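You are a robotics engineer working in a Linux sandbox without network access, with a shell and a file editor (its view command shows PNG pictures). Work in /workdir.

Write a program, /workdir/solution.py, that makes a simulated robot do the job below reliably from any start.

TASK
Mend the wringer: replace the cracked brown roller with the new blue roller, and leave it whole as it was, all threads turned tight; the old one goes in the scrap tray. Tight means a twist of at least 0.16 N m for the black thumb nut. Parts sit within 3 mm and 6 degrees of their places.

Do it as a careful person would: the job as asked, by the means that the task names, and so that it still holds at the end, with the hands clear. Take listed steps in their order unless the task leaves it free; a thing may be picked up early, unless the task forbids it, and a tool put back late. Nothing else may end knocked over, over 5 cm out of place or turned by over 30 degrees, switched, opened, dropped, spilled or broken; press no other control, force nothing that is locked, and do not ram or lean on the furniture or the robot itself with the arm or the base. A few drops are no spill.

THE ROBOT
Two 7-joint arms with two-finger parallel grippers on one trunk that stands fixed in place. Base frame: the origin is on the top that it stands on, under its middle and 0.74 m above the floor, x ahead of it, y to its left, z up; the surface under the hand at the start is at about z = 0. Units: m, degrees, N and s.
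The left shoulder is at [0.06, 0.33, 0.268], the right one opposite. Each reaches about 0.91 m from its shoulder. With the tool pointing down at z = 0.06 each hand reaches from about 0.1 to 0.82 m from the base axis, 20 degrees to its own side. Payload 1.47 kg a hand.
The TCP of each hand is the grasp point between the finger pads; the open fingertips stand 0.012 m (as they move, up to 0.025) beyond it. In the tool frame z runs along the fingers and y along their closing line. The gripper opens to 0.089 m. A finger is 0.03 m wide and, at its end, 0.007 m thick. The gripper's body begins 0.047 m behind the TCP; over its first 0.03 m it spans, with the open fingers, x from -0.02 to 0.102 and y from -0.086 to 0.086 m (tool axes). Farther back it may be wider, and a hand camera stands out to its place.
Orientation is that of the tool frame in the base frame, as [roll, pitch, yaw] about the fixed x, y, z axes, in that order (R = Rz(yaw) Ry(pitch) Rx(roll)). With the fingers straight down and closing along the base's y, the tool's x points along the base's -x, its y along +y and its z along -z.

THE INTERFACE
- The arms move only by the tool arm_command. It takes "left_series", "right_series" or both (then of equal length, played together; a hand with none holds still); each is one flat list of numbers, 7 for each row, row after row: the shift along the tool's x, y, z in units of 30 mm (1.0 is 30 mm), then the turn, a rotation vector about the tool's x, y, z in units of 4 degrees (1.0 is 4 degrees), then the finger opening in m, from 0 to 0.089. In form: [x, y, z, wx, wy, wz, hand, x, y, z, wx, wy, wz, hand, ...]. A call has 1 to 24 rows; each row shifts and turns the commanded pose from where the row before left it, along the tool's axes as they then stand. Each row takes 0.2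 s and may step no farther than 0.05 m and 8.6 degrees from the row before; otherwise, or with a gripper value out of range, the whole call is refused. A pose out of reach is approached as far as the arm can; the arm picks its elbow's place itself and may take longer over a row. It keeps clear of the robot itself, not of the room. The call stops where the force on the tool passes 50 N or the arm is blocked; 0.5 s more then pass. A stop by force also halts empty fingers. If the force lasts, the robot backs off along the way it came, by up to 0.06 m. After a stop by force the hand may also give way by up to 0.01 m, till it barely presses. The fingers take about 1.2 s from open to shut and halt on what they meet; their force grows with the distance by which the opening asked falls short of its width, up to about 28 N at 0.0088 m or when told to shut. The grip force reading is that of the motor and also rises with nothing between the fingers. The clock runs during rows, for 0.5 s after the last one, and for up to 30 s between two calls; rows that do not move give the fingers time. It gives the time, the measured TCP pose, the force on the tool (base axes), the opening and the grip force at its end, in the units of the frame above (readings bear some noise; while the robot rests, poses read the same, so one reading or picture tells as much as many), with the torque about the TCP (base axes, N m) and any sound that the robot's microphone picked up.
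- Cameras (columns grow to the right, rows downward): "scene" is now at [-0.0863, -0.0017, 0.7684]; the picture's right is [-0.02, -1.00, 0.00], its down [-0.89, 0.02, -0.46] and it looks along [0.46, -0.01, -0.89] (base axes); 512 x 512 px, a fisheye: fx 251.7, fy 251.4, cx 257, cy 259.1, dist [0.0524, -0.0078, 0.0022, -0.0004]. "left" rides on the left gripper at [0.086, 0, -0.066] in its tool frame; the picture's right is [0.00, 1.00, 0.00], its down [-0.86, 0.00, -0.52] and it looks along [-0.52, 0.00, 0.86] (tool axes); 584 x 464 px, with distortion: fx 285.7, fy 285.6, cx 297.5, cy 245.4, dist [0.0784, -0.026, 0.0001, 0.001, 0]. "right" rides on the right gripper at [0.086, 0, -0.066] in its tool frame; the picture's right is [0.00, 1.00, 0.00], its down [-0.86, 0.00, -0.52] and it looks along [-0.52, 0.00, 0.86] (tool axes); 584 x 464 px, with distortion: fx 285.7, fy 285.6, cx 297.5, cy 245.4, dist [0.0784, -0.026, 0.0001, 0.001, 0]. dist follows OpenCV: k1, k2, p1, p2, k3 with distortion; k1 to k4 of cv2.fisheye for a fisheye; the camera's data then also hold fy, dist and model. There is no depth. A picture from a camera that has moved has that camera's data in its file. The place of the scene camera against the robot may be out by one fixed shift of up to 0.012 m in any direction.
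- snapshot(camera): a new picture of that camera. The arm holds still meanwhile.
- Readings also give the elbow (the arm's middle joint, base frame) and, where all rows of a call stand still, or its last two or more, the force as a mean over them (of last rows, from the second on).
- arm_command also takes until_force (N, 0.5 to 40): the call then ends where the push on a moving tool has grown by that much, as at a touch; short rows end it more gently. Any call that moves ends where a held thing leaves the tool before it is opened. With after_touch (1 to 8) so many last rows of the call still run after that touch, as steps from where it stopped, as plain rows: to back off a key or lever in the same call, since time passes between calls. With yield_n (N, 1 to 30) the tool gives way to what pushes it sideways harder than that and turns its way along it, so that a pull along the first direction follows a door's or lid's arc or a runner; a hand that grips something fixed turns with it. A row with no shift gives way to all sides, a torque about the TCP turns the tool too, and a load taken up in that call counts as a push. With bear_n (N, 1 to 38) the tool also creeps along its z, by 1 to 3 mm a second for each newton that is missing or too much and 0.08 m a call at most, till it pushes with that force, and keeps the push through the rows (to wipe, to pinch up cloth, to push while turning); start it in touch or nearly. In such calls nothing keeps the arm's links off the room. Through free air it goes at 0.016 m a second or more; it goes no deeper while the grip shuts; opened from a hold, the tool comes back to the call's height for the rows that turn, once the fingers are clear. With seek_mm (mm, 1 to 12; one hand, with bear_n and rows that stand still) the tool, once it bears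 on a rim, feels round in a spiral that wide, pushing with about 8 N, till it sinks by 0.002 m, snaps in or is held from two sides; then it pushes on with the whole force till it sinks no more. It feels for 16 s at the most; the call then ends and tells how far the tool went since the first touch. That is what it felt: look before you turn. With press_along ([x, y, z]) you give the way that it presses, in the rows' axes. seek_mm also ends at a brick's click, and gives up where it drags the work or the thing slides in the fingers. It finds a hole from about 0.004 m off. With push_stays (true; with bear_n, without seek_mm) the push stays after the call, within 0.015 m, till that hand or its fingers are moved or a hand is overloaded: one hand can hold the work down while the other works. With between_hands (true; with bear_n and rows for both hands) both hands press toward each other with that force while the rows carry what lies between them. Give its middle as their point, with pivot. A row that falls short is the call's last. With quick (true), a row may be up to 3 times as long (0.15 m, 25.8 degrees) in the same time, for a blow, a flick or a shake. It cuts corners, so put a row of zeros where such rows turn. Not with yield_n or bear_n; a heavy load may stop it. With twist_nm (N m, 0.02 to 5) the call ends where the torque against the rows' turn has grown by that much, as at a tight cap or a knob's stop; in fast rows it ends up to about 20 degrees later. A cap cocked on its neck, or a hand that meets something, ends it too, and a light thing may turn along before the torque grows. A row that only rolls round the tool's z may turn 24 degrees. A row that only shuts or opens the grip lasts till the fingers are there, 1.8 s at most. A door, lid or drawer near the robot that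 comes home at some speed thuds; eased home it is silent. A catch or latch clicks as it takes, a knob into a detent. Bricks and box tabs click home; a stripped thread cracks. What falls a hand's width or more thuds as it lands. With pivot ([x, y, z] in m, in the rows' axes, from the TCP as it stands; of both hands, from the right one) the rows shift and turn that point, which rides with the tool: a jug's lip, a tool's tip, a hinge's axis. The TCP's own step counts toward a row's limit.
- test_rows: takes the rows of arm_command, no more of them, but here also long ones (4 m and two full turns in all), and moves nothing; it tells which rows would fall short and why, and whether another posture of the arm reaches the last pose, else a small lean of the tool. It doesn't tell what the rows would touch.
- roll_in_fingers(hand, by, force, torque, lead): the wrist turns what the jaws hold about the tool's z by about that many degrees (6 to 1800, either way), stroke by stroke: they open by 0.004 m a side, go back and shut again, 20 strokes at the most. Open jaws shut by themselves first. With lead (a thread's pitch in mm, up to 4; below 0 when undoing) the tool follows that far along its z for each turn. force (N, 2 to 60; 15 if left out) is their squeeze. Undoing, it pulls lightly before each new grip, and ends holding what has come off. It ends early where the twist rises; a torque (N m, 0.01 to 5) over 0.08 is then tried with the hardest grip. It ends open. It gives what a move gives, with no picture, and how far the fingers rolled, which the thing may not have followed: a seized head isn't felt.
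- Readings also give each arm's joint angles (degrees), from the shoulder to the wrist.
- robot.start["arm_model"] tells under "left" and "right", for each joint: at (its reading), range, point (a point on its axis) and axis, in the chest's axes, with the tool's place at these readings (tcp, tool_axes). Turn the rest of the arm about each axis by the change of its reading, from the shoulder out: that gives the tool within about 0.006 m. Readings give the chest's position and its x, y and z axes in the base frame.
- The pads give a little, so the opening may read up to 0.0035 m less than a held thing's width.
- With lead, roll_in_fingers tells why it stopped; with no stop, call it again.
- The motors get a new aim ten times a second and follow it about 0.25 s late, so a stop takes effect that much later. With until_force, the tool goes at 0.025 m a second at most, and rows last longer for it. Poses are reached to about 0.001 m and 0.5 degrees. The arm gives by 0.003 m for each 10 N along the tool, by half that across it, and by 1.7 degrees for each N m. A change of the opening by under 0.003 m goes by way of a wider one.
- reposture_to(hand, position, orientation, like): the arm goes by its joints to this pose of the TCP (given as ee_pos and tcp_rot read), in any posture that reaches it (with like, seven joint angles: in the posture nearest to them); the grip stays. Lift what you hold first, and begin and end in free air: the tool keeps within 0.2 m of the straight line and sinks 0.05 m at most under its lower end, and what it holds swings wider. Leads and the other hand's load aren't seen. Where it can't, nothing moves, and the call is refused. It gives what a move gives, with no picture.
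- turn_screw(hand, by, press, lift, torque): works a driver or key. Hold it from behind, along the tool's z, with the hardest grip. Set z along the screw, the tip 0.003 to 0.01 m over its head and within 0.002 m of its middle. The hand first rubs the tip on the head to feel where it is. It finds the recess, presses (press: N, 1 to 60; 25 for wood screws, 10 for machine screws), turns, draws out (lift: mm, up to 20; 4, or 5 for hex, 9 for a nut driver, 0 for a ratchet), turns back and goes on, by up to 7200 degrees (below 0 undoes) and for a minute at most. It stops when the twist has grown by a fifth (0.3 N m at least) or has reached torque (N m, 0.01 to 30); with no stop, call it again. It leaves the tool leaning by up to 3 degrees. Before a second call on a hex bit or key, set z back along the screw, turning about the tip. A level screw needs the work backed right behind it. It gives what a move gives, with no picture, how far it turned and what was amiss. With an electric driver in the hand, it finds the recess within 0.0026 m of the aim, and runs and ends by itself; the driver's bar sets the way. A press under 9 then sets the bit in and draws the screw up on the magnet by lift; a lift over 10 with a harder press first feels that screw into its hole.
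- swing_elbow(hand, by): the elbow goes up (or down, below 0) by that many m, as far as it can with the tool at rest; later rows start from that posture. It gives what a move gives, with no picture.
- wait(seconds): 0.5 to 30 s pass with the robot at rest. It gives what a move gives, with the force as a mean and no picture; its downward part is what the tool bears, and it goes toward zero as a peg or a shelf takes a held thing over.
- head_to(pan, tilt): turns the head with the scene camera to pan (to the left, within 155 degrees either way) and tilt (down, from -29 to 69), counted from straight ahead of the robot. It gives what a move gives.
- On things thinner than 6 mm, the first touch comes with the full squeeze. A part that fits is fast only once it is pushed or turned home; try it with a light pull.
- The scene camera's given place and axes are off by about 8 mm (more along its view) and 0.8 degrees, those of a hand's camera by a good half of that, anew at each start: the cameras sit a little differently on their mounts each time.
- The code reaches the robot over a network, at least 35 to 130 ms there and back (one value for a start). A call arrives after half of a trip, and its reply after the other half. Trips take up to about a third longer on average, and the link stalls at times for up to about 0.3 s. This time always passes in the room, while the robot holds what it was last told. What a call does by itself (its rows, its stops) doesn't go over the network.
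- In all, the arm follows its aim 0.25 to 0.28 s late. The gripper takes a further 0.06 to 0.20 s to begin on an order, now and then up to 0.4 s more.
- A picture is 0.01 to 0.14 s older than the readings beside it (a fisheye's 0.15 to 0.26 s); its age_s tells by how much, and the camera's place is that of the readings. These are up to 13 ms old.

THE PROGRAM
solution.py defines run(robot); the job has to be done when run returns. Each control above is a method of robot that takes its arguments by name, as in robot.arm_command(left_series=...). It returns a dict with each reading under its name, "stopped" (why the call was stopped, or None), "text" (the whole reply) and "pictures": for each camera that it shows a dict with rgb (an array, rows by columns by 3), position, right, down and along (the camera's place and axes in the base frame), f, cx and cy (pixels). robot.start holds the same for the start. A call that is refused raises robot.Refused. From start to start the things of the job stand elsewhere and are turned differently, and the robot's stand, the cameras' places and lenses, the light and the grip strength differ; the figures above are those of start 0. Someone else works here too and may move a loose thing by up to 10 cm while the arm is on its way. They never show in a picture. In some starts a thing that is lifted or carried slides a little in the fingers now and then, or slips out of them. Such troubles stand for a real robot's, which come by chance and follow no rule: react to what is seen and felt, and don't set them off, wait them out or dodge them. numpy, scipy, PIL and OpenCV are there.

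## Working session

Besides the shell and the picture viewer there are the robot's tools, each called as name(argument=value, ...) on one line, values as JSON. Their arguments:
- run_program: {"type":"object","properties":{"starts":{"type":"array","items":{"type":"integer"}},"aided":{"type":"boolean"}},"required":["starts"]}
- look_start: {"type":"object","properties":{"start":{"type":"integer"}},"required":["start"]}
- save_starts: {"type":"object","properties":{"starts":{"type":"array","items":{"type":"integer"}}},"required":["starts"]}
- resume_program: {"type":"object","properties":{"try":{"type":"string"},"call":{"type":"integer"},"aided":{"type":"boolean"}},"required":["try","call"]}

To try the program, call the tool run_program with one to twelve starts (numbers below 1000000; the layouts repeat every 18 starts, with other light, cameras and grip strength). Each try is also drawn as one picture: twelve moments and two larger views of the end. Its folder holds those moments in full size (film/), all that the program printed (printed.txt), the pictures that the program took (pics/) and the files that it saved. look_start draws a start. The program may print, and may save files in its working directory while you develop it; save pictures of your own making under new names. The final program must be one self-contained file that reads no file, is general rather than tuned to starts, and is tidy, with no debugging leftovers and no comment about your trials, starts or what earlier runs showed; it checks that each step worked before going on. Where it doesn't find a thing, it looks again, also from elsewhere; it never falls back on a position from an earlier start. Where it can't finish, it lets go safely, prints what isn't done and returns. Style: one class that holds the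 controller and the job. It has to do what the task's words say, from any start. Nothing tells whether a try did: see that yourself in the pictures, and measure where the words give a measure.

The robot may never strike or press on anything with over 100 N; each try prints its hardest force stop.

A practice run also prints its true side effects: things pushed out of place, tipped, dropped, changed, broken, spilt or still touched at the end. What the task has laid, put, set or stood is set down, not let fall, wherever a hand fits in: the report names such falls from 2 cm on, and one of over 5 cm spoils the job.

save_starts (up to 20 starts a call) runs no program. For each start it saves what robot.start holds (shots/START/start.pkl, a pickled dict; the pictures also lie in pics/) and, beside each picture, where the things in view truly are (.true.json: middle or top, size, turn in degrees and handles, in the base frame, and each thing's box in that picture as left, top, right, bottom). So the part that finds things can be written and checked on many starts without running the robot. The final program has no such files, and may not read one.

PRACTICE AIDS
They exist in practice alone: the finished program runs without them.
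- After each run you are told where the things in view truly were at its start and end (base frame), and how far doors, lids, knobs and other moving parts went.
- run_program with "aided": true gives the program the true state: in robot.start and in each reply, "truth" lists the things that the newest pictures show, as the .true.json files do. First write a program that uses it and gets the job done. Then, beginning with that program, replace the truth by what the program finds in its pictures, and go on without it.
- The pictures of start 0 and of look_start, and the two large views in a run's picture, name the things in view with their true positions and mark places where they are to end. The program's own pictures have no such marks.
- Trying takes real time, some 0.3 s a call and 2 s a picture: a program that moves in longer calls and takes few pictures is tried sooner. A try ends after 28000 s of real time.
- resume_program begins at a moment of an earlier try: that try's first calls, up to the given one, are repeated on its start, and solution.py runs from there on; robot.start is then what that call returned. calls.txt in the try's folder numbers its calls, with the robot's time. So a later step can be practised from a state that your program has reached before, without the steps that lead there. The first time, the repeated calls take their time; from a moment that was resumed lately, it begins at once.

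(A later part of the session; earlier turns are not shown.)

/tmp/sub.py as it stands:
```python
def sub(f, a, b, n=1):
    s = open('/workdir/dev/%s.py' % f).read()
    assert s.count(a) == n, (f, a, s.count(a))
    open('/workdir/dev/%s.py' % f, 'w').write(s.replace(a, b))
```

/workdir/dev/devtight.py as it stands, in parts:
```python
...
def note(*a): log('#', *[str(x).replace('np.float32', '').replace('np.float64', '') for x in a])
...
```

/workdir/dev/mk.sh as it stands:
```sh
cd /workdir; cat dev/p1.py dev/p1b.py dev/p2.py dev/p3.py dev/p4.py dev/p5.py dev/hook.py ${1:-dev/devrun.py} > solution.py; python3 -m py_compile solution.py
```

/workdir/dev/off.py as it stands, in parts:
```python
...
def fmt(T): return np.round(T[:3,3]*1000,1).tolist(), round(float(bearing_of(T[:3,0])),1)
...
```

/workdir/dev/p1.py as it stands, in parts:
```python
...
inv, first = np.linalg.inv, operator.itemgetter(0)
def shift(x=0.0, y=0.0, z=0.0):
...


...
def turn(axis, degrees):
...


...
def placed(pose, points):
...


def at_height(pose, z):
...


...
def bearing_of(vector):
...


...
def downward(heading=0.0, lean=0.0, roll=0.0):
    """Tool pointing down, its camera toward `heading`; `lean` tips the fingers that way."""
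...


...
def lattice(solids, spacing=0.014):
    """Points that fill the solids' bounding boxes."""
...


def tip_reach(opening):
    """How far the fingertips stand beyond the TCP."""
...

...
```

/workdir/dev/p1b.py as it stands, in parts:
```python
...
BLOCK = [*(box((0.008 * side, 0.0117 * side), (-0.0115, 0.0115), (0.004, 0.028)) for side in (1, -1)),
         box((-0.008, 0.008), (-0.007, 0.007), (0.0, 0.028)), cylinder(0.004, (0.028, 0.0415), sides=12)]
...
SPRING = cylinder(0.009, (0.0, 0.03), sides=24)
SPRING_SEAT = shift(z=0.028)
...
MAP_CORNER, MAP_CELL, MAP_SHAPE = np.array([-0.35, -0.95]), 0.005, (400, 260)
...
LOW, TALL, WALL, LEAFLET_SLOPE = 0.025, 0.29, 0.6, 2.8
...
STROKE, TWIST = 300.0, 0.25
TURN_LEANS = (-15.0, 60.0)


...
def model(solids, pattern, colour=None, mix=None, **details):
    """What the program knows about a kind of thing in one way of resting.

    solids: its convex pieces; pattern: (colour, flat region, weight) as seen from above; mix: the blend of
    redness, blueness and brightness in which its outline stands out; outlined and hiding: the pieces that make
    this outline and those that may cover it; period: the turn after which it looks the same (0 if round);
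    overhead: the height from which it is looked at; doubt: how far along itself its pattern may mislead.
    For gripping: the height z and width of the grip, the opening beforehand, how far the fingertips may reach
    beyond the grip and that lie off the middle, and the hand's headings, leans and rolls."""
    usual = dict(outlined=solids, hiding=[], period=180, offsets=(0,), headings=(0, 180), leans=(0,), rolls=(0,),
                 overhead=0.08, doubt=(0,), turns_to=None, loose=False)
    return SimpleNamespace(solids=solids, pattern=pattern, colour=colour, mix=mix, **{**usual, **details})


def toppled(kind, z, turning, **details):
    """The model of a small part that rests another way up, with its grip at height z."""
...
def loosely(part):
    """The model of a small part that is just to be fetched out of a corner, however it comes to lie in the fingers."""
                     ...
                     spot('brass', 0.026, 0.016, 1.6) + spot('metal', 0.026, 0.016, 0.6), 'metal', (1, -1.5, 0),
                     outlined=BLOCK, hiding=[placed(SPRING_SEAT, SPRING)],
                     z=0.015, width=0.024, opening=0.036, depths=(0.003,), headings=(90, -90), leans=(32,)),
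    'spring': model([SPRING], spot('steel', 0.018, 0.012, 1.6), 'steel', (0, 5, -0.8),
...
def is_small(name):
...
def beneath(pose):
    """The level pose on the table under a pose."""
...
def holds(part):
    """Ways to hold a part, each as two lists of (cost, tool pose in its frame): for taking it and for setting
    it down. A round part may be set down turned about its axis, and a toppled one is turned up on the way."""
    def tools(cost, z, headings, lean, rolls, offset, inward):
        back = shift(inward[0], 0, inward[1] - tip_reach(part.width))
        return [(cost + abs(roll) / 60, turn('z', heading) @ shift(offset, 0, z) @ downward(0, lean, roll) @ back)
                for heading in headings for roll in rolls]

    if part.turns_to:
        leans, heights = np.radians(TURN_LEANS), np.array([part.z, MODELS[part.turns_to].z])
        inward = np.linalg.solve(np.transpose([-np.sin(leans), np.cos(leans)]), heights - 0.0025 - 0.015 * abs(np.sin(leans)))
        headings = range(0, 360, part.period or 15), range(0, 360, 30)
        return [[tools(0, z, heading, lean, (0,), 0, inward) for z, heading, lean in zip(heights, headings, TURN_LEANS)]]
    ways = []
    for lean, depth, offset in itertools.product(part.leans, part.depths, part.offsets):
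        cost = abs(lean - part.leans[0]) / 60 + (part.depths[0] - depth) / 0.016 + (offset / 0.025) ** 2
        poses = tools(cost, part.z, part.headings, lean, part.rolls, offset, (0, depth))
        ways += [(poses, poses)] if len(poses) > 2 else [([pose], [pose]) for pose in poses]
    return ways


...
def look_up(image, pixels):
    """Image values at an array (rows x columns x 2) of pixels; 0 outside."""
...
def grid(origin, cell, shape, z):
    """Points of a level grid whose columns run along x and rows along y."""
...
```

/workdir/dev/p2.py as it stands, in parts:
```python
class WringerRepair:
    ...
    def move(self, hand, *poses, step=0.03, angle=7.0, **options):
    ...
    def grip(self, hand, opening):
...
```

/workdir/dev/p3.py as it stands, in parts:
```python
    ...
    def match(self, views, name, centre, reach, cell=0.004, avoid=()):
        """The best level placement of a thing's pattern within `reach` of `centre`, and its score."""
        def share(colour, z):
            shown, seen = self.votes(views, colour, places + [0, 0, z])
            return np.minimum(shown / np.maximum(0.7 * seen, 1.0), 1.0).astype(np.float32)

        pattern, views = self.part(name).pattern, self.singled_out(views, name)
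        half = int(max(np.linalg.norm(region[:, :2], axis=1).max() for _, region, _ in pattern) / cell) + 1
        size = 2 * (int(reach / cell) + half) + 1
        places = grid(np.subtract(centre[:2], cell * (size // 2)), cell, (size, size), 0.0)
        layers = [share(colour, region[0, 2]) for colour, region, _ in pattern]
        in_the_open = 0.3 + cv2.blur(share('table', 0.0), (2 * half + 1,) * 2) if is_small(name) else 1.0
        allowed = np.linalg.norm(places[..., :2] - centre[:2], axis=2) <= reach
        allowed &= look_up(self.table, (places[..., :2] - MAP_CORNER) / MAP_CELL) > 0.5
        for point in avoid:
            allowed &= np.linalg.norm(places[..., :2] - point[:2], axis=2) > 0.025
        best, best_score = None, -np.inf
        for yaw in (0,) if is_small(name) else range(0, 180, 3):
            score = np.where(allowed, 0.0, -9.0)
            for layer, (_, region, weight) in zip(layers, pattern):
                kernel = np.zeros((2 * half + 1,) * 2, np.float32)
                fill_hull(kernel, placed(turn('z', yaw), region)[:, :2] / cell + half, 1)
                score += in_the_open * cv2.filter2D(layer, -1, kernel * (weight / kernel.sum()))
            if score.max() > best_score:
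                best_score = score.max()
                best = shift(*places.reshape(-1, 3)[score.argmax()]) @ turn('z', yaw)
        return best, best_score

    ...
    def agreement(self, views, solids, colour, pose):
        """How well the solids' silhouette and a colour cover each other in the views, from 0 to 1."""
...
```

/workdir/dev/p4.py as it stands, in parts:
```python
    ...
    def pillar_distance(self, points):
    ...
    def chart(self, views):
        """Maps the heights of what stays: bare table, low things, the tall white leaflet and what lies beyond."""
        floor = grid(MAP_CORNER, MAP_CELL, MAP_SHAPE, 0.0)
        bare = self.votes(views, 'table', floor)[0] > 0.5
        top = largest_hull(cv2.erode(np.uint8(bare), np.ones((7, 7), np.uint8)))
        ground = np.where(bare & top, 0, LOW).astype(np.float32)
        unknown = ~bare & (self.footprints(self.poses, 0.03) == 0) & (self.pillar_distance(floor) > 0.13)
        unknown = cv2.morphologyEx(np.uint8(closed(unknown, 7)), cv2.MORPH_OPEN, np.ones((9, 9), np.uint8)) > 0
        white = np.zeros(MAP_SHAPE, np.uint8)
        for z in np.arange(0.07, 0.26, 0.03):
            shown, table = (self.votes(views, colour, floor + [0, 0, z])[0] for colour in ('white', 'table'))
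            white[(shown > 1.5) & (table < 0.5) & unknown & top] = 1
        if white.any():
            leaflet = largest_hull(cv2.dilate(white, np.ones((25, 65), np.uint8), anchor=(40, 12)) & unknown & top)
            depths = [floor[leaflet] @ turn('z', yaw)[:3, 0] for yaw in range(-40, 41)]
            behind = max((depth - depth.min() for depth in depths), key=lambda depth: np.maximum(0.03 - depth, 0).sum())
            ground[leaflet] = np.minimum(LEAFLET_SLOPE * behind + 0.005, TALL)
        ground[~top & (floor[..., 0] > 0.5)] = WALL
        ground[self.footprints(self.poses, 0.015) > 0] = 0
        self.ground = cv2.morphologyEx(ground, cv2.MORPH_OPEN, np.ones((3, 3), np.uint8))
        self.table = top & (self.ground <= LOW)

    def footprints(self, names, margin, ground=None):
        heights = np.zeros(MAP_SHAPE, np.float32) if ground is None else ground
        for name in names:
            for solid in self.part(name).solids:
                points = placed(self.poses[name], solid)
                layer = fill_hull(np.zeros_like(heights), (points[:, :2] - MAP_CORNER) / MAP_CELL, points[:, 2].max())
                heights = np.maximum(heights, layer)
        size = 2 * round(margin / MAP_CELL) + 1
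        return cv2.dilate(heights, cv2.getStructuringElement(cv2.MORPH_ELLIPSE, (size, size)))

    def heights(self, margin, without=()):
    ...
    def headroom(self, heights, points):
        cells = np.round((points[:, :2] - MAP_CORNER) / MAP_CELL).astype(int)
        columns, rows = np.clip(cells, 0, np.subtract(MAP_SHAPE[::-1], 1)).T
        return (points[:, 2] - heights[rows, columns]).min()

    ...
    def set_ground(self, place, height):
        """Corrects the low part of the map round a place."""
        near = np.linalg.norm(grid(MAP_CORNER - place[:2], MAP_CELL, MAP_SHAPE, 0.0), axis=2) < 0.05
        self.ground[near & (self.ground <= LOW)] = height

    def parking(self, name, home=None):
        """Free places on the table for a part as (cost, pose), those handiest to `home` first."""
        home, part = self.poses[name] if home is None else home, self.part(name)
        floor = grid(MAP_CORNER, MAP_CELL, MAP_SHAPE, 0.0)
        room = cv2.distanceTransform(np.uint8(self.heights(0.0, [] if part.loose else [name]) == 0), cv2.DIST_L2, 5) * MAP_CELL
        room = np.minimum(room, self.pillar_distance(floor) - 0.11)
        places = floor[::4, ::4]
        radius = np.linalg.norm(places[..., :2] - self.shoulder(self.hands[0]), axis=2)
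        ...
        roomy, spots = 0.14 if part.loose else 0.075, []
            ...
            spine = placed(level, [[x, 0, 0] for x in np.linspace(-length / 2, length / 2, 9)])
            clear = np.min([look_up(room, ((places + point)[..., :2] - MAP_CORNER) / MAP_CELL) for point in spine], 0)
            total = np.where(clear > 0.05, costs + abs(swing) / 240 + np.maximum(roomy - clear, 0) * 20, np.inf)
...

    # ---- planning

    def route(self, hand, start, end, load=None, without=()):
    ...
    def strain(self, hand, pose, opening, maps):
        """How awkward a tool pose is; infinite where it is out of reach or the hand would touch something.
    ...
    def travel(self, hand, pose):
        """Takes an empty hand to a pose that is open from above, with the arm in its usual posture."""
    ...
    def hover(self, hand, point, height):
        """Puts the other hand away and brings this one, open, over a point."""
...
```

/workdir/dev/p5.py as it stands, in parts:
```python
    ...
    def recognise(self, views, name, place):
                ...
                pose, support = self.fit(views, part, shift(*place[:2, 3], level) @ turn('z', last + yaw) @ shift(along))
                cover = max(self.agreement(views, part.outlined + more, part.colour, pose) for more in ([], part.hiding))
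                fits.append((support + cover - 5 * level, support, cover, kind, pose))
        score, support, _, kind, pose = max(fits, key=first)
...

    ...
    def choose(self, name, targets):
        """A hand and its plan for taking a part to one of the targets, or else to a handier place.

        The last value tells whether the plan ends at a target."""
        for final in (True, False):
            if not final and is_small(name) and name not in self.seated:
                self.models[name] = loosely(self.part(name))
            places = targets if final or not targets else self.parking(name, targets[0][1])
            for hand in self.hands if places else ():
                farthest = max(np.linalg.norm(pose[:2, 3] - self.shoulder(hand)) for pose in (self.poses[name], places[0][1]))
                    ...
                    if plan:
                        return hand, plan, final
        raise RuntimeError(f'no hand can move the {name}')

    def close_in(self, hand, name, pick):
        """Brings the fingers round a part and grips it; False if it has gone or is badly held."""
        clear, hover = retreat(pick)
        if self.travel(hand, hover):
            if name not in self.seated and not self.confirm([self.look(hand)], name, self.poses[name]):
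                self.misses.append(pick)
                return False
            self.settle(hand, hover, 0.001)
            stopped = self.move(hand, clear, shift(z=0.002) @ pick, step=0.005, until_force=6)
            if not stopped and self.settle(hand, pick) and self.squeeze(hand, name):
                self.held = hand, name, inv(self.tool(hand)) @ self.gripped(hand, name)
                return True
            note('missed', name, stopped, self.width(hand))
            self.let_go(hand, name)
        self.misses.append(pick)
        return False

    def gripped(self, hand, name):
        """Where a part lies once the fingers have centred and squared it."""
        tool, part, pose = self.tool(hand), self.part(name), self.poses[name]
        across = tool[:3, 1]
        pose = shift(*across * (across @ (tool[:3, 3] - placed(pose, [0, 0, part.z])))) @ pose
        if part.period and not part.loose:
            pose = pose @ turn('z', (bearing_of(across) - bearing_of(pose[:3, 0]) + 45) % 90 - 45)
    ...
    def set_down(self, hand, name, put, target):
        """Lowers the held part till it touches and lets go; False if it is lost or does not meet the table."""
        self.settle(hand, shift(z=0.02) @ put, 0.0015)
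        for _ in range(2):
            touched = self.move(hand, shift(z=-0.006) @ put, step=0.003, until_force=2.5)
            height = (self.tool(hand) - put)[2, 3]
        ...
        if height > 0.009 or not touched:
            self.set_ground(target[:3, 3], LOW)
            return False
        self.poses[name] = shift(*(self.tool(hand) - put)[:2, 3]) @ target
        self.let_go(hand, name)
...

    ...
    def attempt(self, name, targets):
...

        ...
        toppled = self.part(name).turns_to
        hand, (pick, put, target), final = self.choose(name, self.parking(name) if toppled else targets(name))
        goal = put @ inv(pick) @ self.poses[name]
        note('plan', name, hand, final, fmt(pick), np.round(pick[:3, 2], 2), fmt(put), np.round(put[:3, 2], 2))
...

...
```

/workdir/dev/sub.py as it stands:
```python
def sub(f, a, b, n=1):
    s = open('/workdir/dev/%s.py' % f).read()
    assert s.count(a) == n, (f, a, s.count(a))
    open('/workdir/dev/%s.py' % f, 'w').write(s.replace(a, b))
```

```bash
cd /workdir && python3 - <<'E'
exec(open('/workdir/dev/sub.py').read())
sub('p1b', "TURN_LEANS = (-15.0, 60.0)\n", "")
sub('p1b', '''beyond the grip and that lie off the middle, and the hand's headings, leans and rolls."""''',
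 '''beyond the grip and that lie off the middle, and the hand's headings, leans and rolls; turn_leans: its
    leans before and after turning the thing up when it has toppled."""''')
sub('p1b', "overhead=0.08, doubt=(0,), turns_to=None, loose=False)", "overhead=0.08, doubt=(0,), turns_to=None, turn_leans=(-15, 60), loose=False)")
sub('p1b', "depths=(0.003,), headings=(90, -90), leans=(32,)),", "depths=(0.003,), headings=(90, -90), leans=(32,),\n                     turn_leans=(-25, 60)),")
sub('p1b', "np.radians(TURN_LEANS)", "np.radians(part.turn_leans)")
sub('p1b', "zip(heights, headings, TURN_LEANS)", "zip(heights, headings, part.turn_leans)")
sub('p4', '''    def parking(self, name, home=None):''', '''    def room(self, without):
        """Map of the distance to the nearest thing."""
        room = cv2.distanceTransform(np.uint8(self.heights(0.0, without) == 0), cv2.DIST_L2, 5) * MAP_CELL
        return np.minimum(room, self.pillar_distance(FLOOR) - 0.11)

    def parking(self, name, home=None):''')
sub('p4', '''        floor = grid(MAP_CORNER, MAP_CELL, MAP_SHAPE, 0.0)
        room = cv2.distanceTransform(np.uint8(self.heights(0.0, [] if part.loose else [name]) == 0), cv2.DIST_L2, 5) * MAP_CELL
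        room = np.minimum(room, self.pillar_distance(floor) - 0.11)
        places = floor[::4, ::4]
''', '''        room, places = self.room([] if part.loose else [name]), FLOOR[::4, ::4]
''')
sub('p4', "look_up(room, ((places + point)[..., :2] - MAP_CORNER) / MAP_CELL)", "look_up(room, on_map(places + point))")
sub('p4', "        floor = grid(MAP_CORNER, MAP_CELL, MAP_SHAPE, 0.0)\n        bare", "        bare")
s=open('dev/p4.py').read()
import re
s=re.sub(r'\bfloor\b(?=[\[\), ])', 'FLOOR', s)
s=s.replace("(points[:, :2] - MAP_CORNER) / MAP_CELL, points", "on_map(points), points").replace("np.round((points[:, :2] - MAP_CORNER) / MAP_CELL)", "np.round(on_map(points))")
s=s.replace("np.linalg.norm(grid(MAP_CORNER - place[:2], MAP_CELL, MAP_SHAPE, 0.0), axis=2)", "np.linalg.norm((FLOOR - place)[..., :2], axis=2)")
open('dev/p4.py','w').write(s)
sub('p3', "look_up(self.table, (places[..., :2] - MAP_CORNER) / MAP_CELL)", "look_up(self.table, on_map(places))")
s=open('dev/p1b.py').read()
s=s.rstrip('\n')+'''


def on_map(points):
    return (points[..., :2] - MAP_CORNER) / MAP_CELL


FLOOR = grid(MAP_CORNER, MAP_CELL, MAP_SHAPE, 0.0)
'''
open('dev/p1b.py','w').write(s)
sub('p4', '''    # ---- planning
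''', '''    def handy(self, name, part, home):
        """Parking places from which the main hand can take a part with its proper grip."""
        maps, tools = [self.heights(0.015, [name])], [tool for taking, _ in holds(part)[:2] for _, tool in taking]
        places = ((cost, pose) for cost, pose in self.parking(name, home)
                  if any(self.strain(self.hands[0], pose @ tool, part.opening, maps) < np.inf for tool in tools))
        return list(itertools.islice(places, 60))

    # ---- planning
''')
sub('p5', '''or else to a handier place.

        The last value tells whether the plan ends at a target."""
        for final in (True, False):
            if not final and is_small(name) and name not in self.seated:
                self.models[name] = loosely(self.part(name))
            places = targets if final or not targets else self.parking(name, targets[0][1])
''', '''or else to a handier place; or None.

        The last value tells whether the plan ends at a target."""
        part = self.part(name)
        for final in (True, False):
            if not final and is_small(name) and name not in self.seated:
                self.models[name] = loosely(part)
            places = targets if final or not targets else self.handy(name, part, targets[0][1])
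''')
sub('p5', '''                        return hand, plan, final
        raise RuntimeError(f'no hand can move the {name}')
''', '''                        return hand, plan, final
        return None

    def rake(self, name):
        """Draws a part that no hand can grip a little way into the open, with shut fingertips pressing on its top."""
        room, points = np.minimum(self.room([name]), 0.06), placed(self.poses[name], lattice(self.part(name).solids))
        way = max((turn('z', yaw)[:3, 0] for yaw in range(0, 360, 15)),
                  key=lambda direction: look_up(room, on_map(points + 0.035 * direction)[None]).mean())
        top, stroke = shift(*-0.01 * way) @ at_height(beneath(self.poses[name]), points[:, 2].max()), shift(*0.04 * way)
        maps, starts = [self.heights(margin, [name]) for margin in (0.0, 0.005, 0.01)], []
        for hand, heading, lean in itertools.product(self.hands, range(0, 360, 90), (0, 12, -12, 25, -25)):
            tool = shift(*top[:3, 3]) @ downward(bearing_of(way) + heading, lean) @ shift(z=-tip_reach(0.0))
            cost = self.strain(hand, tool, 0.0, maps) + self.strain(hand, stroke @ tool, 0.0, maps)
            starts.append((cost + abs(lean) / 20 + heading % 180 / 45 + self.hands.index(hand), hand, tool))
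        cost, hand, tool = min(starts, key=first)
        note('rake', name, hand, round(cost, 2), np.round(way, 2), fmt(tool), np.round(tool[:3, 2], 2))
        if cost == np.inf or name in self.seated:
            raise RuntimeError(f'no hand can move the {name}')
        self.hover(hand, top[:3, 3], 0.12)
        self.grip(hand, 0.0)
        if self.travel(hand, shift(z=0.04) @ tool):
            touched = self.move(hand, shift(z=0.006 - top[2, 3]) @ tool, step=0.004, until_force=3)
            if touched and (self.tool(hand) - tool)[2, 3] < 0.012:
                self.move(hand, stroke @ self.tool(hand), step=0.002, bear_n=5)
            self.move(hand, shift(z=0.07) @ self.tool(hand), step=0.015)
''')
sub('p5', '''        hand, (pick, put, target), final = self.choose(name, self.parking(name) if toppled else targets(name))
''', '''        choice = self.choose(name, self.parking(name) if toppled else targets(name))
        if not choice:
            self.rake(name)
            return False
        hand, (pick, put, target), final = choice
''')
sub('p5', '''False if it is lost or does not meet the table."""''', '''False if it is lost or does not meet the table.

        After an early touch the place is shunned, and the part is taken to hang that much lower in the fingers."""''')
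sub('p5', "touched = self.move(hand, shift(z=-0.006) @ put, step=0.003, until_force=2.5)", "touched = self.move(hand, shift(z=-0.028) @ put, step=0.003, until_force=2.5)")
sub('p5', '''            self.set_ground(target[:3, 3], LOW)
''', '''            self.set_ground(target[:3, 3], LOW)
            self.held = hand, name, inv(put) @ shift(z=-max(height, 0)) @ put @ self.held[2]
''')
sub('p5', '''                cover = max(self.agreement(views, part.outlined + more, part.colour, pose) for more in ([], part.hiding))
''', '''                looks = [(part.outlined + part.hiding, part.colour)] + [(part.outlined, colour) for colour in part.hues]
                cover = max(self.agreement(views, solids, colour, pose) for solids, colour in looks)
''')
sub('p1b', "usual = dict(outlined=solids, hiding=[], period=180,", "usual = dict(outlined=solids, hiding=[], hues=(), period=180,")
sub('p1b', "outlined=BLOCK, hiding=[placed(SPRING_SEAT, SPRING)],", "outlined=BLOCK, hiding=[placed(SPRING_SEAT, SPRING)], hues=('metal', 'brass'),")
E
grep -n "FLOOR\|floor" dev/p4.py | cut -c1-150; sed -n '/^def model/,/return/p' dev/p1b.py; cat dev/t34.py | head -30; tail -5 runs/022_start226/calls.txt | cut -c1-150
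```

```text
16:        bare = self.votes(views, 'table', FLOOR)[0] > 0.5
19:        unknown = ~bare & (self.footprints(self.poses, 0.03) == 0) & (self.pillar_distance(FLOOR) > 0.13)
23:            shown, table = (self.votes(views, colour, FLOOR + [0, 0, z])[0] for colour in ('white', 'table'))
27:            depths = [FLOOR[leaflet] @ turn('z', yaw)[:3, 0] for yaw in range(-40, 41)]
30:        ground[~top & (FLOOR[..., 0] > 0.5)] = WALL
59:        near = np.linalg.norm((FLOOR - place)[..., :2], axis=2) < 0.05
65:        return np.minimum(room, self.pillar_distance(FLOOR) - 0.11)
70:        room, places = self.room([] if part.loose else [name]), FLOOR[::4, ::4]
def model(solids, pattern, colour=None, mix=None, **details):
    """What the program knows about a kind of thing in one way of resting.

    solids: its convex pieces; pattern: (colour, flat region, weight) as seen from above; mix: the blend of
    redness, blueness and brightness in which its outline stands out; outlined and hiding: the pieces that make
    this outline and those that may cover it; period: the turn after which it looks the same (0 if round);
    overhead: the height from which it is looked at; doubt: how far along itself its pattern may mislead.
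    For gripping: the height z and width of the grip, the opening beforehand, how far the fingertips may reach
    beyond the grip and that lie off the middle, and the hand's headings, leans and rolls; turn_leans: its
    leans before and after turning the thing up when it has toppled."""
    usual = dict(outlined=solids, hiding=[], hues=(), period=180, offsets=(0,), headings=(0, 180), leans=(0,), rolls=(0,),
                 overhead=0.08, doubt=(0,), turns_to=None, turn_leans=(-15, 60), loose=False)
    return SimpleNamespace(solids=solids, pattern=pattern, colour=colour, mix=mix, **{**usual, **details})
exec(open('/workdir/dev/off.py').read())
import re
from multiprocessing import Pool
def job(d):
    w,view,r=opened(d); L=open(d+'/log.txt').read().split('\n'); out=[d]; seen=set(); last=[]
    global note
    for l in L:
        if l.startswith('  snap'): last=(last+[int(l.split()[1])])[-3:]
        m=re.match(r"# recognise (.*?) \(\[(.*?), (.*?), .*?\], (.*?)\) \[\('(.*?)', \(\[(.*?), (.*?), .*?\], .*?\), \(?([0-9.]+)\)?, \(?([0-9.]+)",l)
        if not m or (m[5],float(m[8])+float(m[9])>1.1) in seen and 'tray' not in m[1] or len(out)>10: continue
        seen.add((m[5],float(m[8])+float(m[9])>1.1))
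        V=[view(n) for n in last]; w.models={k:MODELS[[n for n in MODELS if MODELS[n].z==x.z and MODELS[n].period==x.period and kind_of(n)==kind_of(k)][0]] for k,x in w.models.items() if is_small(k) and 0}
        got=[]; note=lambda *a: got.append(a)
        pl,sc=w.match(V,m[1],np.array([float(m[2]),float(m[3]),0])/1000,0.03,0.002 if is_small(m[1]) else 0.004)
        ok=w.recognise(V,m[1],pl); f=got[0][3][0]
        out.append('%s %s %.2f %.2f+%.2f(%s+%s) d%.1f'%(f[0],'' if ok else 'NO',sc,f[2],f[3],m[8],m[9],np.hypot(f[1][0][0]-float(m[6]),f[1][0][1]-float(m[7]))))
    return '; '.join(out)
with Pool(2) as p:
    for t in p.imap(job,['runs/'+a for a in sys.argv[1:]]): print(t,flush=True)
576 1417.3 s snapshot
577 1419.7 s arm_command
578 1421.3 s reposture_to
579 1422.1 s arm_command
580 1422.2 s snapshot
```

```bash
cd /workdir && ls dev && wc -l dev/p*.py && cat dev/mk.sh dev/clean.py
```

```text
base.py
base2.py
c1.py
cam.py
clean.py
devrun.py
devtight.py
e1.py
e2.py
e3.py
e4.py
e5.py
e6.py
e7.py
exp_bar.py
exp_look.py
hook.py
kin.py
lg.sh
mk.sh
mont.py
o1.py
off.py
p1.py
p1b.py
p2.py
p3.py
p4.py
p5.py
s1.py
snaps.py
sub.py
t1.py
t10.py
t11.py
t12.py
t13.py
t14.py
t15.py
t16.py
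t17.py
t2.py
t20.py
t21.py
t22.py
t23.py
t24.py
t25.py
t26.py
t27.py
t28.py
t29.py
t3.py
t30.py
t31.py
t32.py
t33.py
t34.py
t35.py
t36.py
t4.py
t40.py
t41.py
t5.py
t6.py
t7.py
t8.py
t9.py
w1.py
  105 dev/p1.py
  249 dev/p1b.py
  158 dev/p2.py
  180 dev/p3.py
  281 dev/p4.py
  601 dev/p5.py
 1574 total
cd /workdir; cat dev/p1.py dev/p1b.py dev/p2.py dev/p3.py dev/p4.py dev/p5.py dev/hook.py ${1:-dev/devrun.py} > solution.py; python3 -m py_compile solution.py
import re, ast
src = ''.join(open('/workdir/dev/%s.py' % n).read() for n in ('p1', 'p1b', 'p2', 'p3', 'p4', 'p5'))
src = '\n'.join(l for l in src.split('\n') if not l.lstrip().startswith('note('))
src = src.rstrip('\n') + '\n\n\ndef run(robot):\n    WringerRepair(robot).mend()\n'
ast.parse(src)
assert 'note(' not in src and 'fmt(' not in src
open('/workdir/solution.py', 'w').write(src)
print(len(src.split('\n')), 'lines; longest', max(map(len, src.split('\n'))))
```

```bash
cd /workdir && cat dev/p1.py dev/p1b.py
```

```text
"""Replaces the cracked roller of a table wringer with the new one."""
import contextlib
import functools
import itertools
import operator
from types import SimpleNamespace

import cv2
import numpy as np
from scipy.ndimage import maximum_filter1d
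from scipy.spatial.transform import Rotation

HANDS = ('left', 'right')
OPEN = 0.089
inv, first = np.linalg.inv, operator.itemgetter(0)


def shift(x=0.0, y=0.0, z=0.0):
    pose = np.eye(4)
    pose[:3, 3] = x, y, z
    return pose


def spin(vector):
    pose = np.eye(4)
    pose[:3, :3] = cv2.Rodrigues(np.asarray(vector, float))[0]
    return pose


def turn(axis, degrees):
    return spin(np.radians(degrees) * np.eye(3)['xyz'.index(axis)])


def turn_vector(pose):
    return Rotation.from_matrix(pose[:3, :3]).as_rotvec()


def placed(pose, points):
    return np.asarray(points, float) @ pose[:3, :3].T + pose[:3, 3]


def at_height(pose, z):
    return shift(z=z - pose[2, 3]) @ pose


def gap(a, b):
    """Distance (m) and angle (degrees) between two poses."""
    return np.linalg.norm(a[:3, 3] - b[:3, 3]), np.degrees(np.linalg.norm(turn_vector(inv(a) @ b)))


def bearing_of(vector):
    return np.degrees(np.arctan2(vector[1], vector[0]))


def wrap(degrees):
    return (degrees + 180) % 360 - 180


def downward(heading=0.0, lean=0.0, roll=0.0):
    """Tool pointing down, its camera toward `heading`; `lean` tips the fingers that way."""
    return turn('z', heading) @ turn('x', 180 + roll) @ turn('y', lean)


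def retreat(tool):
    """Two tool poses that lead open fingers up from a part, at first within the plane between them."""
    clear = shift(*0.03 * (np.eye(3)[2] - tool[2, 1] * tool[:3, 1])) @ tool
    return clear, shift(z=0.025) @ clear


def box(xs, ys, zs):
    return np.array(list(itertools.product(xs, ys, zs)), float)


def cylinder(radius, ends, axis='z', sides=32):
    angles = np.arange(sides) * 2 * np.pi / sides
    points = np.array([[radius * np.cos(a), radius * np.sin(a), e] for e in ends for a in angles])
    return np.roll(points, 1, axis=1) if axis == 'x' else points


def lattice(solids, spacing=0.014):
    """Points that fill the solids' bounding boxes."""
    return np.concatenate([
        box(*(np.linspace(low, high, int((high - low) / spacing) + 2) for low, high in zip(s.min(0), s.max(0))))
        for s in solids])


def tip_reach(opening):
    """How far the fingertips stand beyond the TCP."""
    return np.sqrt(0.055 ** 2 - (opening / 2 - 0.009) ** 2) - 0.0299


def finger_solids(opening):
    tip, inner = tip_reach(opening), opening / 2
    sections = [(0.015, 0.008, tip - 0.02, tip), (0.016, 0.017, tip - 0.044, tip - 0.02),
                (0.02, 0.04, -0.06, tip - 0.044)]
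    return [box((-half, half), (side * inner, side * (inner + thick)), (back, front))
            for side in (1, -1) for half, thick, back, front in sections]


@functools.lru_cache
def gripper_points(opening):
    body = [box((-0.04, 0.04), (-0.075, 0.075), (-0.09, -0.047)), box((-0.05, 0.05), (-0.052, 0.052), (-0.3, -0.09)),
            box((0.03, 0.104), (-0.024, 0.024), (-0.1, -0.045))]
    return np.concatenate([lattice(finger_solids(opening), 0.008), lattice(body, 0.02)])


# Sizes of the parts (m). A thing's frame stands under its middle, x along the wringer's axis.
ROD_SPAN, CHEEK_SPAN = 0.15, 0.105
PITCH, THREAD, NUT_GRIP = 0.00125, 0.009, 0.028
RUBBER = np.concatenate([cylinder(0.02, (-0.072, 0.072), 'x'), cylinder(0.018, (-0.074, 0.074), 'x')]) + [0, 0, 0.02]
RODS = [cylinder(0.004, (0.0, 0.2015)) + [x, 0, 0] for x in (-ROD_SPAN, ROD_SPAN)]
CHEEKS = [box((x - 0.007, x + 0.007), (-half, half), (0.0, top))
          for x in (-CHEEK_SPAN, CHEEK_SPAN) for half, top in ((0.042, 0.09), (0.024, 0.128))]
BASE = [box((-0.168, 0.168), (-0.05, 0.05), (0.0, 0.01)), box((-0.1, 0.1), (-0.02, 0.02), (0.0, 0.08)),
        box((0.07, 0.1), (-0.05, 0.05), (0.0, 0.08))]
CRANK = [box((0.115, 0.165), (-0.05, 0.05), (0.0, 0.085)), box((0.165, 0.24), (-0.05, 0.05), (0.0, 0.14))]
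BLOCK = [*(box((0.008 * side, 0.0117 * side), (-0.0115, 0.0115), (0.004, 0.028)) for side in (1, -1)),
         box((-0.008, 0.008), (-0.007, 0.007), (0.0, 0.028)), cylinder(0.004, (0.028, 0.0415), sides=12)]
TRAY = [box((-0.14, 0.14), (-0.055, 0.055), (0.0, 0.004)),
        *(box((-0.14, 0.14), (0.053 * side, 0.055 * side), (0.0, 0.03)) for side in (1, -1)),
        *(box((0.138 * side, 0.14 * side), (-0.055, 0.055), (0.0, 0.03)) for side in (1, -1))]
SPRING = cylinder(0.009, (0.0, 0.03), sides=24)
SPRING_SEAT = shift(z=0.028)

# Where the parts sit in the wringer, whose x points to the crank, and how far above that they enter it.
SEATS = {'near nut': shift(-ROD_SPAN, 0, 0.1865), 'far nut': shift(ROD_SPAN, 0, 0.1865), 'bar': shift(z=0.166),
         'near spring': shift(-CHEEK_SPAN, 0, 0.136), 'far spring': shift(CHEEK_SPAN, 0, 0.136),
         'near bearing': shift(-CHEEK_SPAN, 0, 0.108), 'far bearing': shift(CHEEK_SPAN, 0, 0.108),
         'old roller': shift(z=0.082), 'new roller': shift(z=0.082)}
ENTRY = {'nut': 0.006, 'bar': 0.0355, 'spring': 0.014, 'bearing': 0.019, 'roller': 0.034}
# Offsets along and across the fingers at which a part is tried where it catches.
SEARCH = 0.001 * np.array([(0, 0), (1.2, 0), (-1.2, 0), (0, 0.9), (0, -0.9), (2.4, 0), (-2.4, 0),
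                           (1.2, 0.9), (-1.2, -0.9), (1.2, -0.9), (-1.2, 0.9), (3.6, 0), (-3.6, 0)])

MAP_CORNER, MAP_CELL, MAP_SHAPE = np.array([-0.35, -0.95]), 0.005, (400, 260)
TABLE_MIDDLE, TABLE_COLOUR = np.array([0.2, 0.0]), np.float32([160, 150, 118])
LOW, TALL, WALL, LEAFLET_SLOPE = 0.025, 0.29, 0.6, 2.8
MOUNT_SLACK = (0.004, 0.004, 0.004, 0.4, 0.4, 0.4)
STROKE, TWIST = 300.0, 0.25


def patch(length, width, z, x=0.0):
    return box((x - length / 2, x + length / 2), (-width / 2, width / 2), (z,))


def model(solids, pattern, colour=None, mix=None, **details):
    """What the program knows about a kind of thing in one way of resting.

    solids: its convex pieces; pattern: (colour, flat region, weight) as seen from above; mix: the blend of
    redness, blueness and brightness in which its outline stands out; outlined and hiding: the pieces that make
    this outline and those that may cover it; period: the turn after which it looks the same (0 if round);
    overhead: the height from which it is looked at; doubt: how far along itself its pattern may mislead.
    For gripping: the height z and width of the grip, the opening beforehand, how far the fingertips may reach
    beyond the grip and that lie off the middle, and the hand's headings, leans and rolls; turn_leans: its
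    leans before and after turning the thing up when it has toppled."""
    usual = dict(outlined=solids, hiding=[], hues=(), period=180, offsets=(0,), headings=(0, 180), leans=(0,), rolls=(0,),
                 overhead=0.08, doubt=(0,), turns_to=None, turn_leans=(-15, 60), loose=False)
    return SimpleNamespace(solids=solids, pattern=pattern, colour=colour, mix=mix, **{**usual, **details})


def toppled(kind, z, turning, **details):
    """The model of a small part that rests another way up, with its grip at height z."""
    upright = vars(MODELS[kind])
    rest = shift(z=z) @ turning @ shift(z=-upright['z'])
    moved = {key: [placed(rest, solid) for solid in upright[key]] for key in ('solids', 'outlined', 'hiding')}
    return SimpleNamespace(**{**upright, **moved, 'z': z, 'rest': rest, 'period': 360, 'turns_to': kind, **details})


def loosely(part):
    """The model of a small part that is just to be fetched out of a corner, however it comes to lie in the fingers."""
    grips = dict(opening=0.052, headings=range(0, 360, 15), leans=(0, -25), depths=(part.z - 0.0075, part.z - 0.012))
    return SimpleNamespace(**{**vars(part), **grips, 'turns_to': None, 'loose': True})


def spot(colour, size, z, weight):
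    return [(colour, patch(size, size, z), weight), (colour, patch(0.065, 0.065, z), -weight)]


ROLLER = dict(solids=[RUBBER, cylinder(0.009, (-0.118, 0.118), 'x') + [0, 0, 0.02]], outlined=[RUBBER], z=0.02,
              width=0.04, opening=0.056, depths=(0.017, 0.008, 0.003), offsets=(0, 0.015, -0.015, 0.03, -0.03),
              leans=(0, 15, 30), rolls=(0, 8, -8, 16, -16, 26, -26), overhead=0.12)
ROUND = dict(period=0, headings=range(0, 360, 15))
MODELS = {
    'wringer': model([*BASE, *CHEEKS, *RODS, *CRANK],
                     [('wood', patch(0.25, 0.024, 0.186), 0.3), ('green', patch(0.32, 0.09, 0.01), 0.3),
                      ('dark', patch(0.02, 0.02, 0.2, ROD_SPAN), 0.2), ('dark', patch(0.02, 0.02, 0.2, -ROD_SPAN), 0.2)]),
    'tray': model(TRAY, [('grey', patch(0.27, 0.1, 0.015), 2.2), ('grey', patch(0.33, 0.16, 0.015), -2.2)],
                  'grey', (0, 2, -0.5), outlined=[np.concatenate(TRAY)], overhead=0.2, doubt=(0, 0.014, -0.014)),
    'new roller': model(pattern=[('blue', patch(0.15, 0.04, 0.02), 1.0)], colour='blue', mix=(-1, 1, 0), **ROLLER),
    'old roller': model(pattern=[('wood', patch(0.15, 0.04, 0.02), 1.6), ('wood', patch(0.21, 0.075, 0.02), -1.6)],
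                        colour='wood', mix=(2, -1, 0), **ROLLER),
    'bar': model([box((-0.168, 0.168), (-0.017, 0.017), (0.0, 0.02))],
                 [('wood', patch(0.336, 0.034, 0.015), 1.7), ('wood', patch(0.36, 0.08, 0.015), -1.7)], 'wood', (3, -1, 0.6),
                 overhead=0.2, z=0.01, width=0.034, opening=0.052, depths=(0.0078, 0.004, 0.0), offsets=(0, 0.025, -0.025),
                 leans=(0, 15, 30)),
    'nut': model([cylinder(0.0152, (0.006, 0.017)), cylinder(0.0095, (0.0, 0.006))], spot('dark', 0.024, 0.012, 1.3),
                 'dark', (0, 2, -0.5), z=0.0115, width=0.0304, opening=0.046, depths=(0.0093,), **ROUND),
    'bearing': model([*BLOCK, placed(SPRING_SEAT, SPRING)],
                     spot('brass', 0.026, 0.016, 1.6) + spot('metal', 0.026, 0.016, 0.6), 'metal', (1, -1.5, 0),
                     outlined=BLOCK, hiding=[placed(SPRING_SEAT, SPRING)], hues=('metal', 'brass'),
                     z=0.015, width=0.024, opening=0.036, depths=(0.003,), headings=(90, -90), leans=(32,),
                     turn_leans=(-25, 60)),
    'spring': model([SPRING], spot('steel', 0.018, 0.012, 1.6), 'steel', (0, 5, -0.8),
                    outlined=[cylinder(0.008, (0.001, 0.029), sides=24)], z=0.015, width=0.018, opening=0.034, depths=(0.003,), **ROUND),
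}
MODELS['lying nut'] = toppled('nut', 0.0152, turn('y', 90))
MODELS['upturned nut'] = toppled('nut', 0.0055, turn('y', 180), turns_to='lying nut', period=0)
MODELS['lying bearing'] = toppled('bearing', 0.012, turn('y', 90))
MODELS['edgewise bearing'] = toppled('bearing', 0.012, turn('y', 90) @ turn('z', 90))
MODELS['lying spring'] = toppled('spring', 0.009, turn('y', 90), period=180, doubt=(0, 0.007, -0.007))


def kind_of(name):
    return name.split()[-1]


def spring_of(name):
    return name.replace('bearing', 'spring') if kind_of(name) == 'bearing' else None


def is_small(name):
    return kind_of(name) in ('nut', 'bearing', 'spring')


def beneath(pose):
    """The level pose on the table under a pose."""
    return shift(*pose[:2, 3]) @ turn('z', bearing_of(pose[:3, 0]))


def in_wringer(pose):
    return pose[2, 3] > 0.06


def as_held(part, grasp):
    """Tool poses in a part's frame, as (cost, pose), for setting it down with the present grasp."""
    return [(0.0, turn('z', yaw) @ inv(grasp)) for yaw in range(0, 360, 360 if part.period else 30)]


def effort(path):
    """Cost of carrying a part along a way: short and low is best."""
    places = np.array(path)[:, :3, 3]
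    return 10 * np.linalg.norm(np.diff(places, axis=0), axis=1) @ (places[1:, 2] + places[:-1, 2]) + 12 * places[:, 2].max()


def holds(part):
    """Ways to hold a part, each as two lists of (cost, tool pose in its frame): for taking it and for setting
    it down. A round part may be set down turned about its axis, and a toppled one is turned up on the way."""
    def tools(cost, z, headings, lean, rolls, offset, inward):
        back = shift(inward[0], 0, inward[1] - tip_reach(part.width))
        return [(cost + abs(roll) / 60, turn('z', heading) @ shift(offset, 0, z) @ downward(0, lean, roll) @ back)
                for heading in headings for roll in rolls]

    if part.turns_to:
        leans, heights = np.radians(part.turn_leans), np.array([part.z, MODELS[part.turns_to].z])
        inward = np.linalg.solve(np.transpose([-np.sin(leans), np.cos(leans)]), heights - 0.0025 - 0.015 * abs(np.sin(leans)))
        headings = range(0, 360, part.period or 15), range(0, 360, 30)
        return [[tools(0, z, heading, lean, (0,), 0, inward) for z, heading, lean in zip(heights, headings, part.turn_leans)]]
    ways = []
    for lean, depth, offset in itertools.product(part.leans, part.depths, part.offsets):
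        cost = abs(lean - part.leans[0]) / 60 + (part.depths[0] - depth) / 0.016 + (offset / 0.025) ** 2
        poses = tools(cost, part.z, part.headings, lean, part.rolls, offset, (0, depth))
        ways += [(poses, poses)] if len(poses) > 2 else [([pose], [pose]) for pose in poses]
    return ways


def log_colours(rgb):
    red, green, blue = np.moveaxis(np.log(rgb + 10), -1, 0)
    return np.stack([red - green, blue - green, green], -1)


def tones(rgb, usual):
    """Redness, blueness and brightness of each pixel against the table top, whose colour is near `usual`."""
    rgb, table = cv2.GaussianBlur(rgb.astype(np.float32), (0, 0), 0.9), usual
    pixels = rgb[::3, ::3].reshape(-1, 3)
    for reach in (0.07, 0.05, 0.04):
        apart = np.abs(log_colours(pixels) - log_colours(table))
        near = (apart[:, :2] < [reach, 1.5 * reach]).all(1) & (pixels[:, 1] > 0.55 * usual[1])
        if near.mean() > 0.03:
            table = np.median(pixels[near], axis=0)
    return log_colours(rgb * TABLE_COLOUR / table) - log_colours(TABLE_COLOUR)


def closed(mask, size=5):
    return cv2.morphologyEx(np.uint8(mask), cv2.MORPH_CLOSE, np.ones((size, size), np.uint8)) > 0


def colour_mask(image, colour):
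    red, blue, light = image[..., 0], image[..., 1], image[..., 2]
    redder, bluer = red + 0.13 * light, blue - 0.2 * light
    neutral = (bluer > 0.08) & (blue > 0.02) & (blue < 0.33) & (red > -0.18) & (red < 0.08)
    brass = (red - blue > 0.4) & (blue < -0.15)
    return {
        'table': lambda: (np.abs(redder) < 0.04) & (np.abs(bluer) < 0.06) & (light > -1.0),
        'wood': lambda: (redder > 0.06) & (bluer < -0.02) & (light > -1.0),
        'brass': lambda: brass,
        'steel': lambda: closed(neutral & (light > -0.8)),
        'metal': lambda: closed(brass | neutral),
        'green': lambda: (red < -0.2) & (blue < 0.2),
        'blue': lambda: (red < -0.25) & (blue > 0.33),
        'grey': lambda: neutral,
        'dark': lambda: (neutral & (light < -0.45)) | ((light < -1.25) & (red > -0.15)),
        'white': lambda: neutral & (light > -0.35),
    }[colour]()


def project(view, camera, points):
    """Pixels of points as `camera` sees them; NaN outside the lens's field."""
    x, y, z = np.moveaxis(placed(inv(camera), points), -1, 0)
    k, radius = view['dist'], np.hypot(x, y) + 1e-12
    off_axis = np.arctan2(radius, z)
    if view['model'] == 'fisheye':
        scale = off_axis * np.polyval([*k[3::-1], 1], off_axis ** 2) / radius
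        u, v = x * scale, y * scale
    else:
        x, y = (np.tan(np.minimum(off_axis, 1.0)) * value / radius for value in (x, y))
        square = x * x + y * y
        scale = np.polyval([k[4], k[1], k[0], 1], square)
        u = x * scale + 2 * k[2] * x * y + k[3] * (square + 2 * x * x)
        v = y * scale + 2 * k[3] * x * y + k[2] * (square + 2 * y * y)
    pixels = np.stack([view['cx'] + view['f'] * u, view['cy'] + view['fy'] * v], -1)
    return np.where((off_axis < 1.1)[..., None], pixels, np.nan)


def look_up(image, pixels):
    """Image values at an array (rows x columns x 2) of pixels; 0 outside."""
    pixels = np.nan_to_num(pixels, nan=-9.0).astype(np.float32)
    return cv2.remap(image.astype(np.float32), pixels, None, cv2.INTER_LINEAR)


def fill_hull(image, points, value):
    points = points[np.isfinite(points[:, 0])]
    if len(points) > 2:
        cv2.fillConvexPoly(image, cv2.convexHull(np.round(points * 16).astype(np.int32)), float(value), shift=4)
    return image


def largest_hull(mask):
    """The convex hull of a mask's largest blob, as a mask."""
    _, labels, sizes, _ = cv2.connectedComponentsWithStats(mask)
    blob = np.uint8(labels == 1 + sizes[1:, cv2.CC_STAT_AREA].argmax())
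    return fill_hull(blob, cv2.findNonZero(blob)[:, 0], 1) > 0


def grid(origin, cell, shape, z):
    """Points of a level grid whose columns run along x and rows along y."""
    rows, columns = np.indices(shape)
    return np.dstack([origin[0] + cell * columns, origin[1] + cell * rows, np.full(shape, z)])


def on_map(points):
    return (points[..., :2] - MAP_CORNER) / MAP_CELL


FLOOR = grid(MAP_CORNER, MAP_CELL, MAP_SHAPE, 0.0)
```

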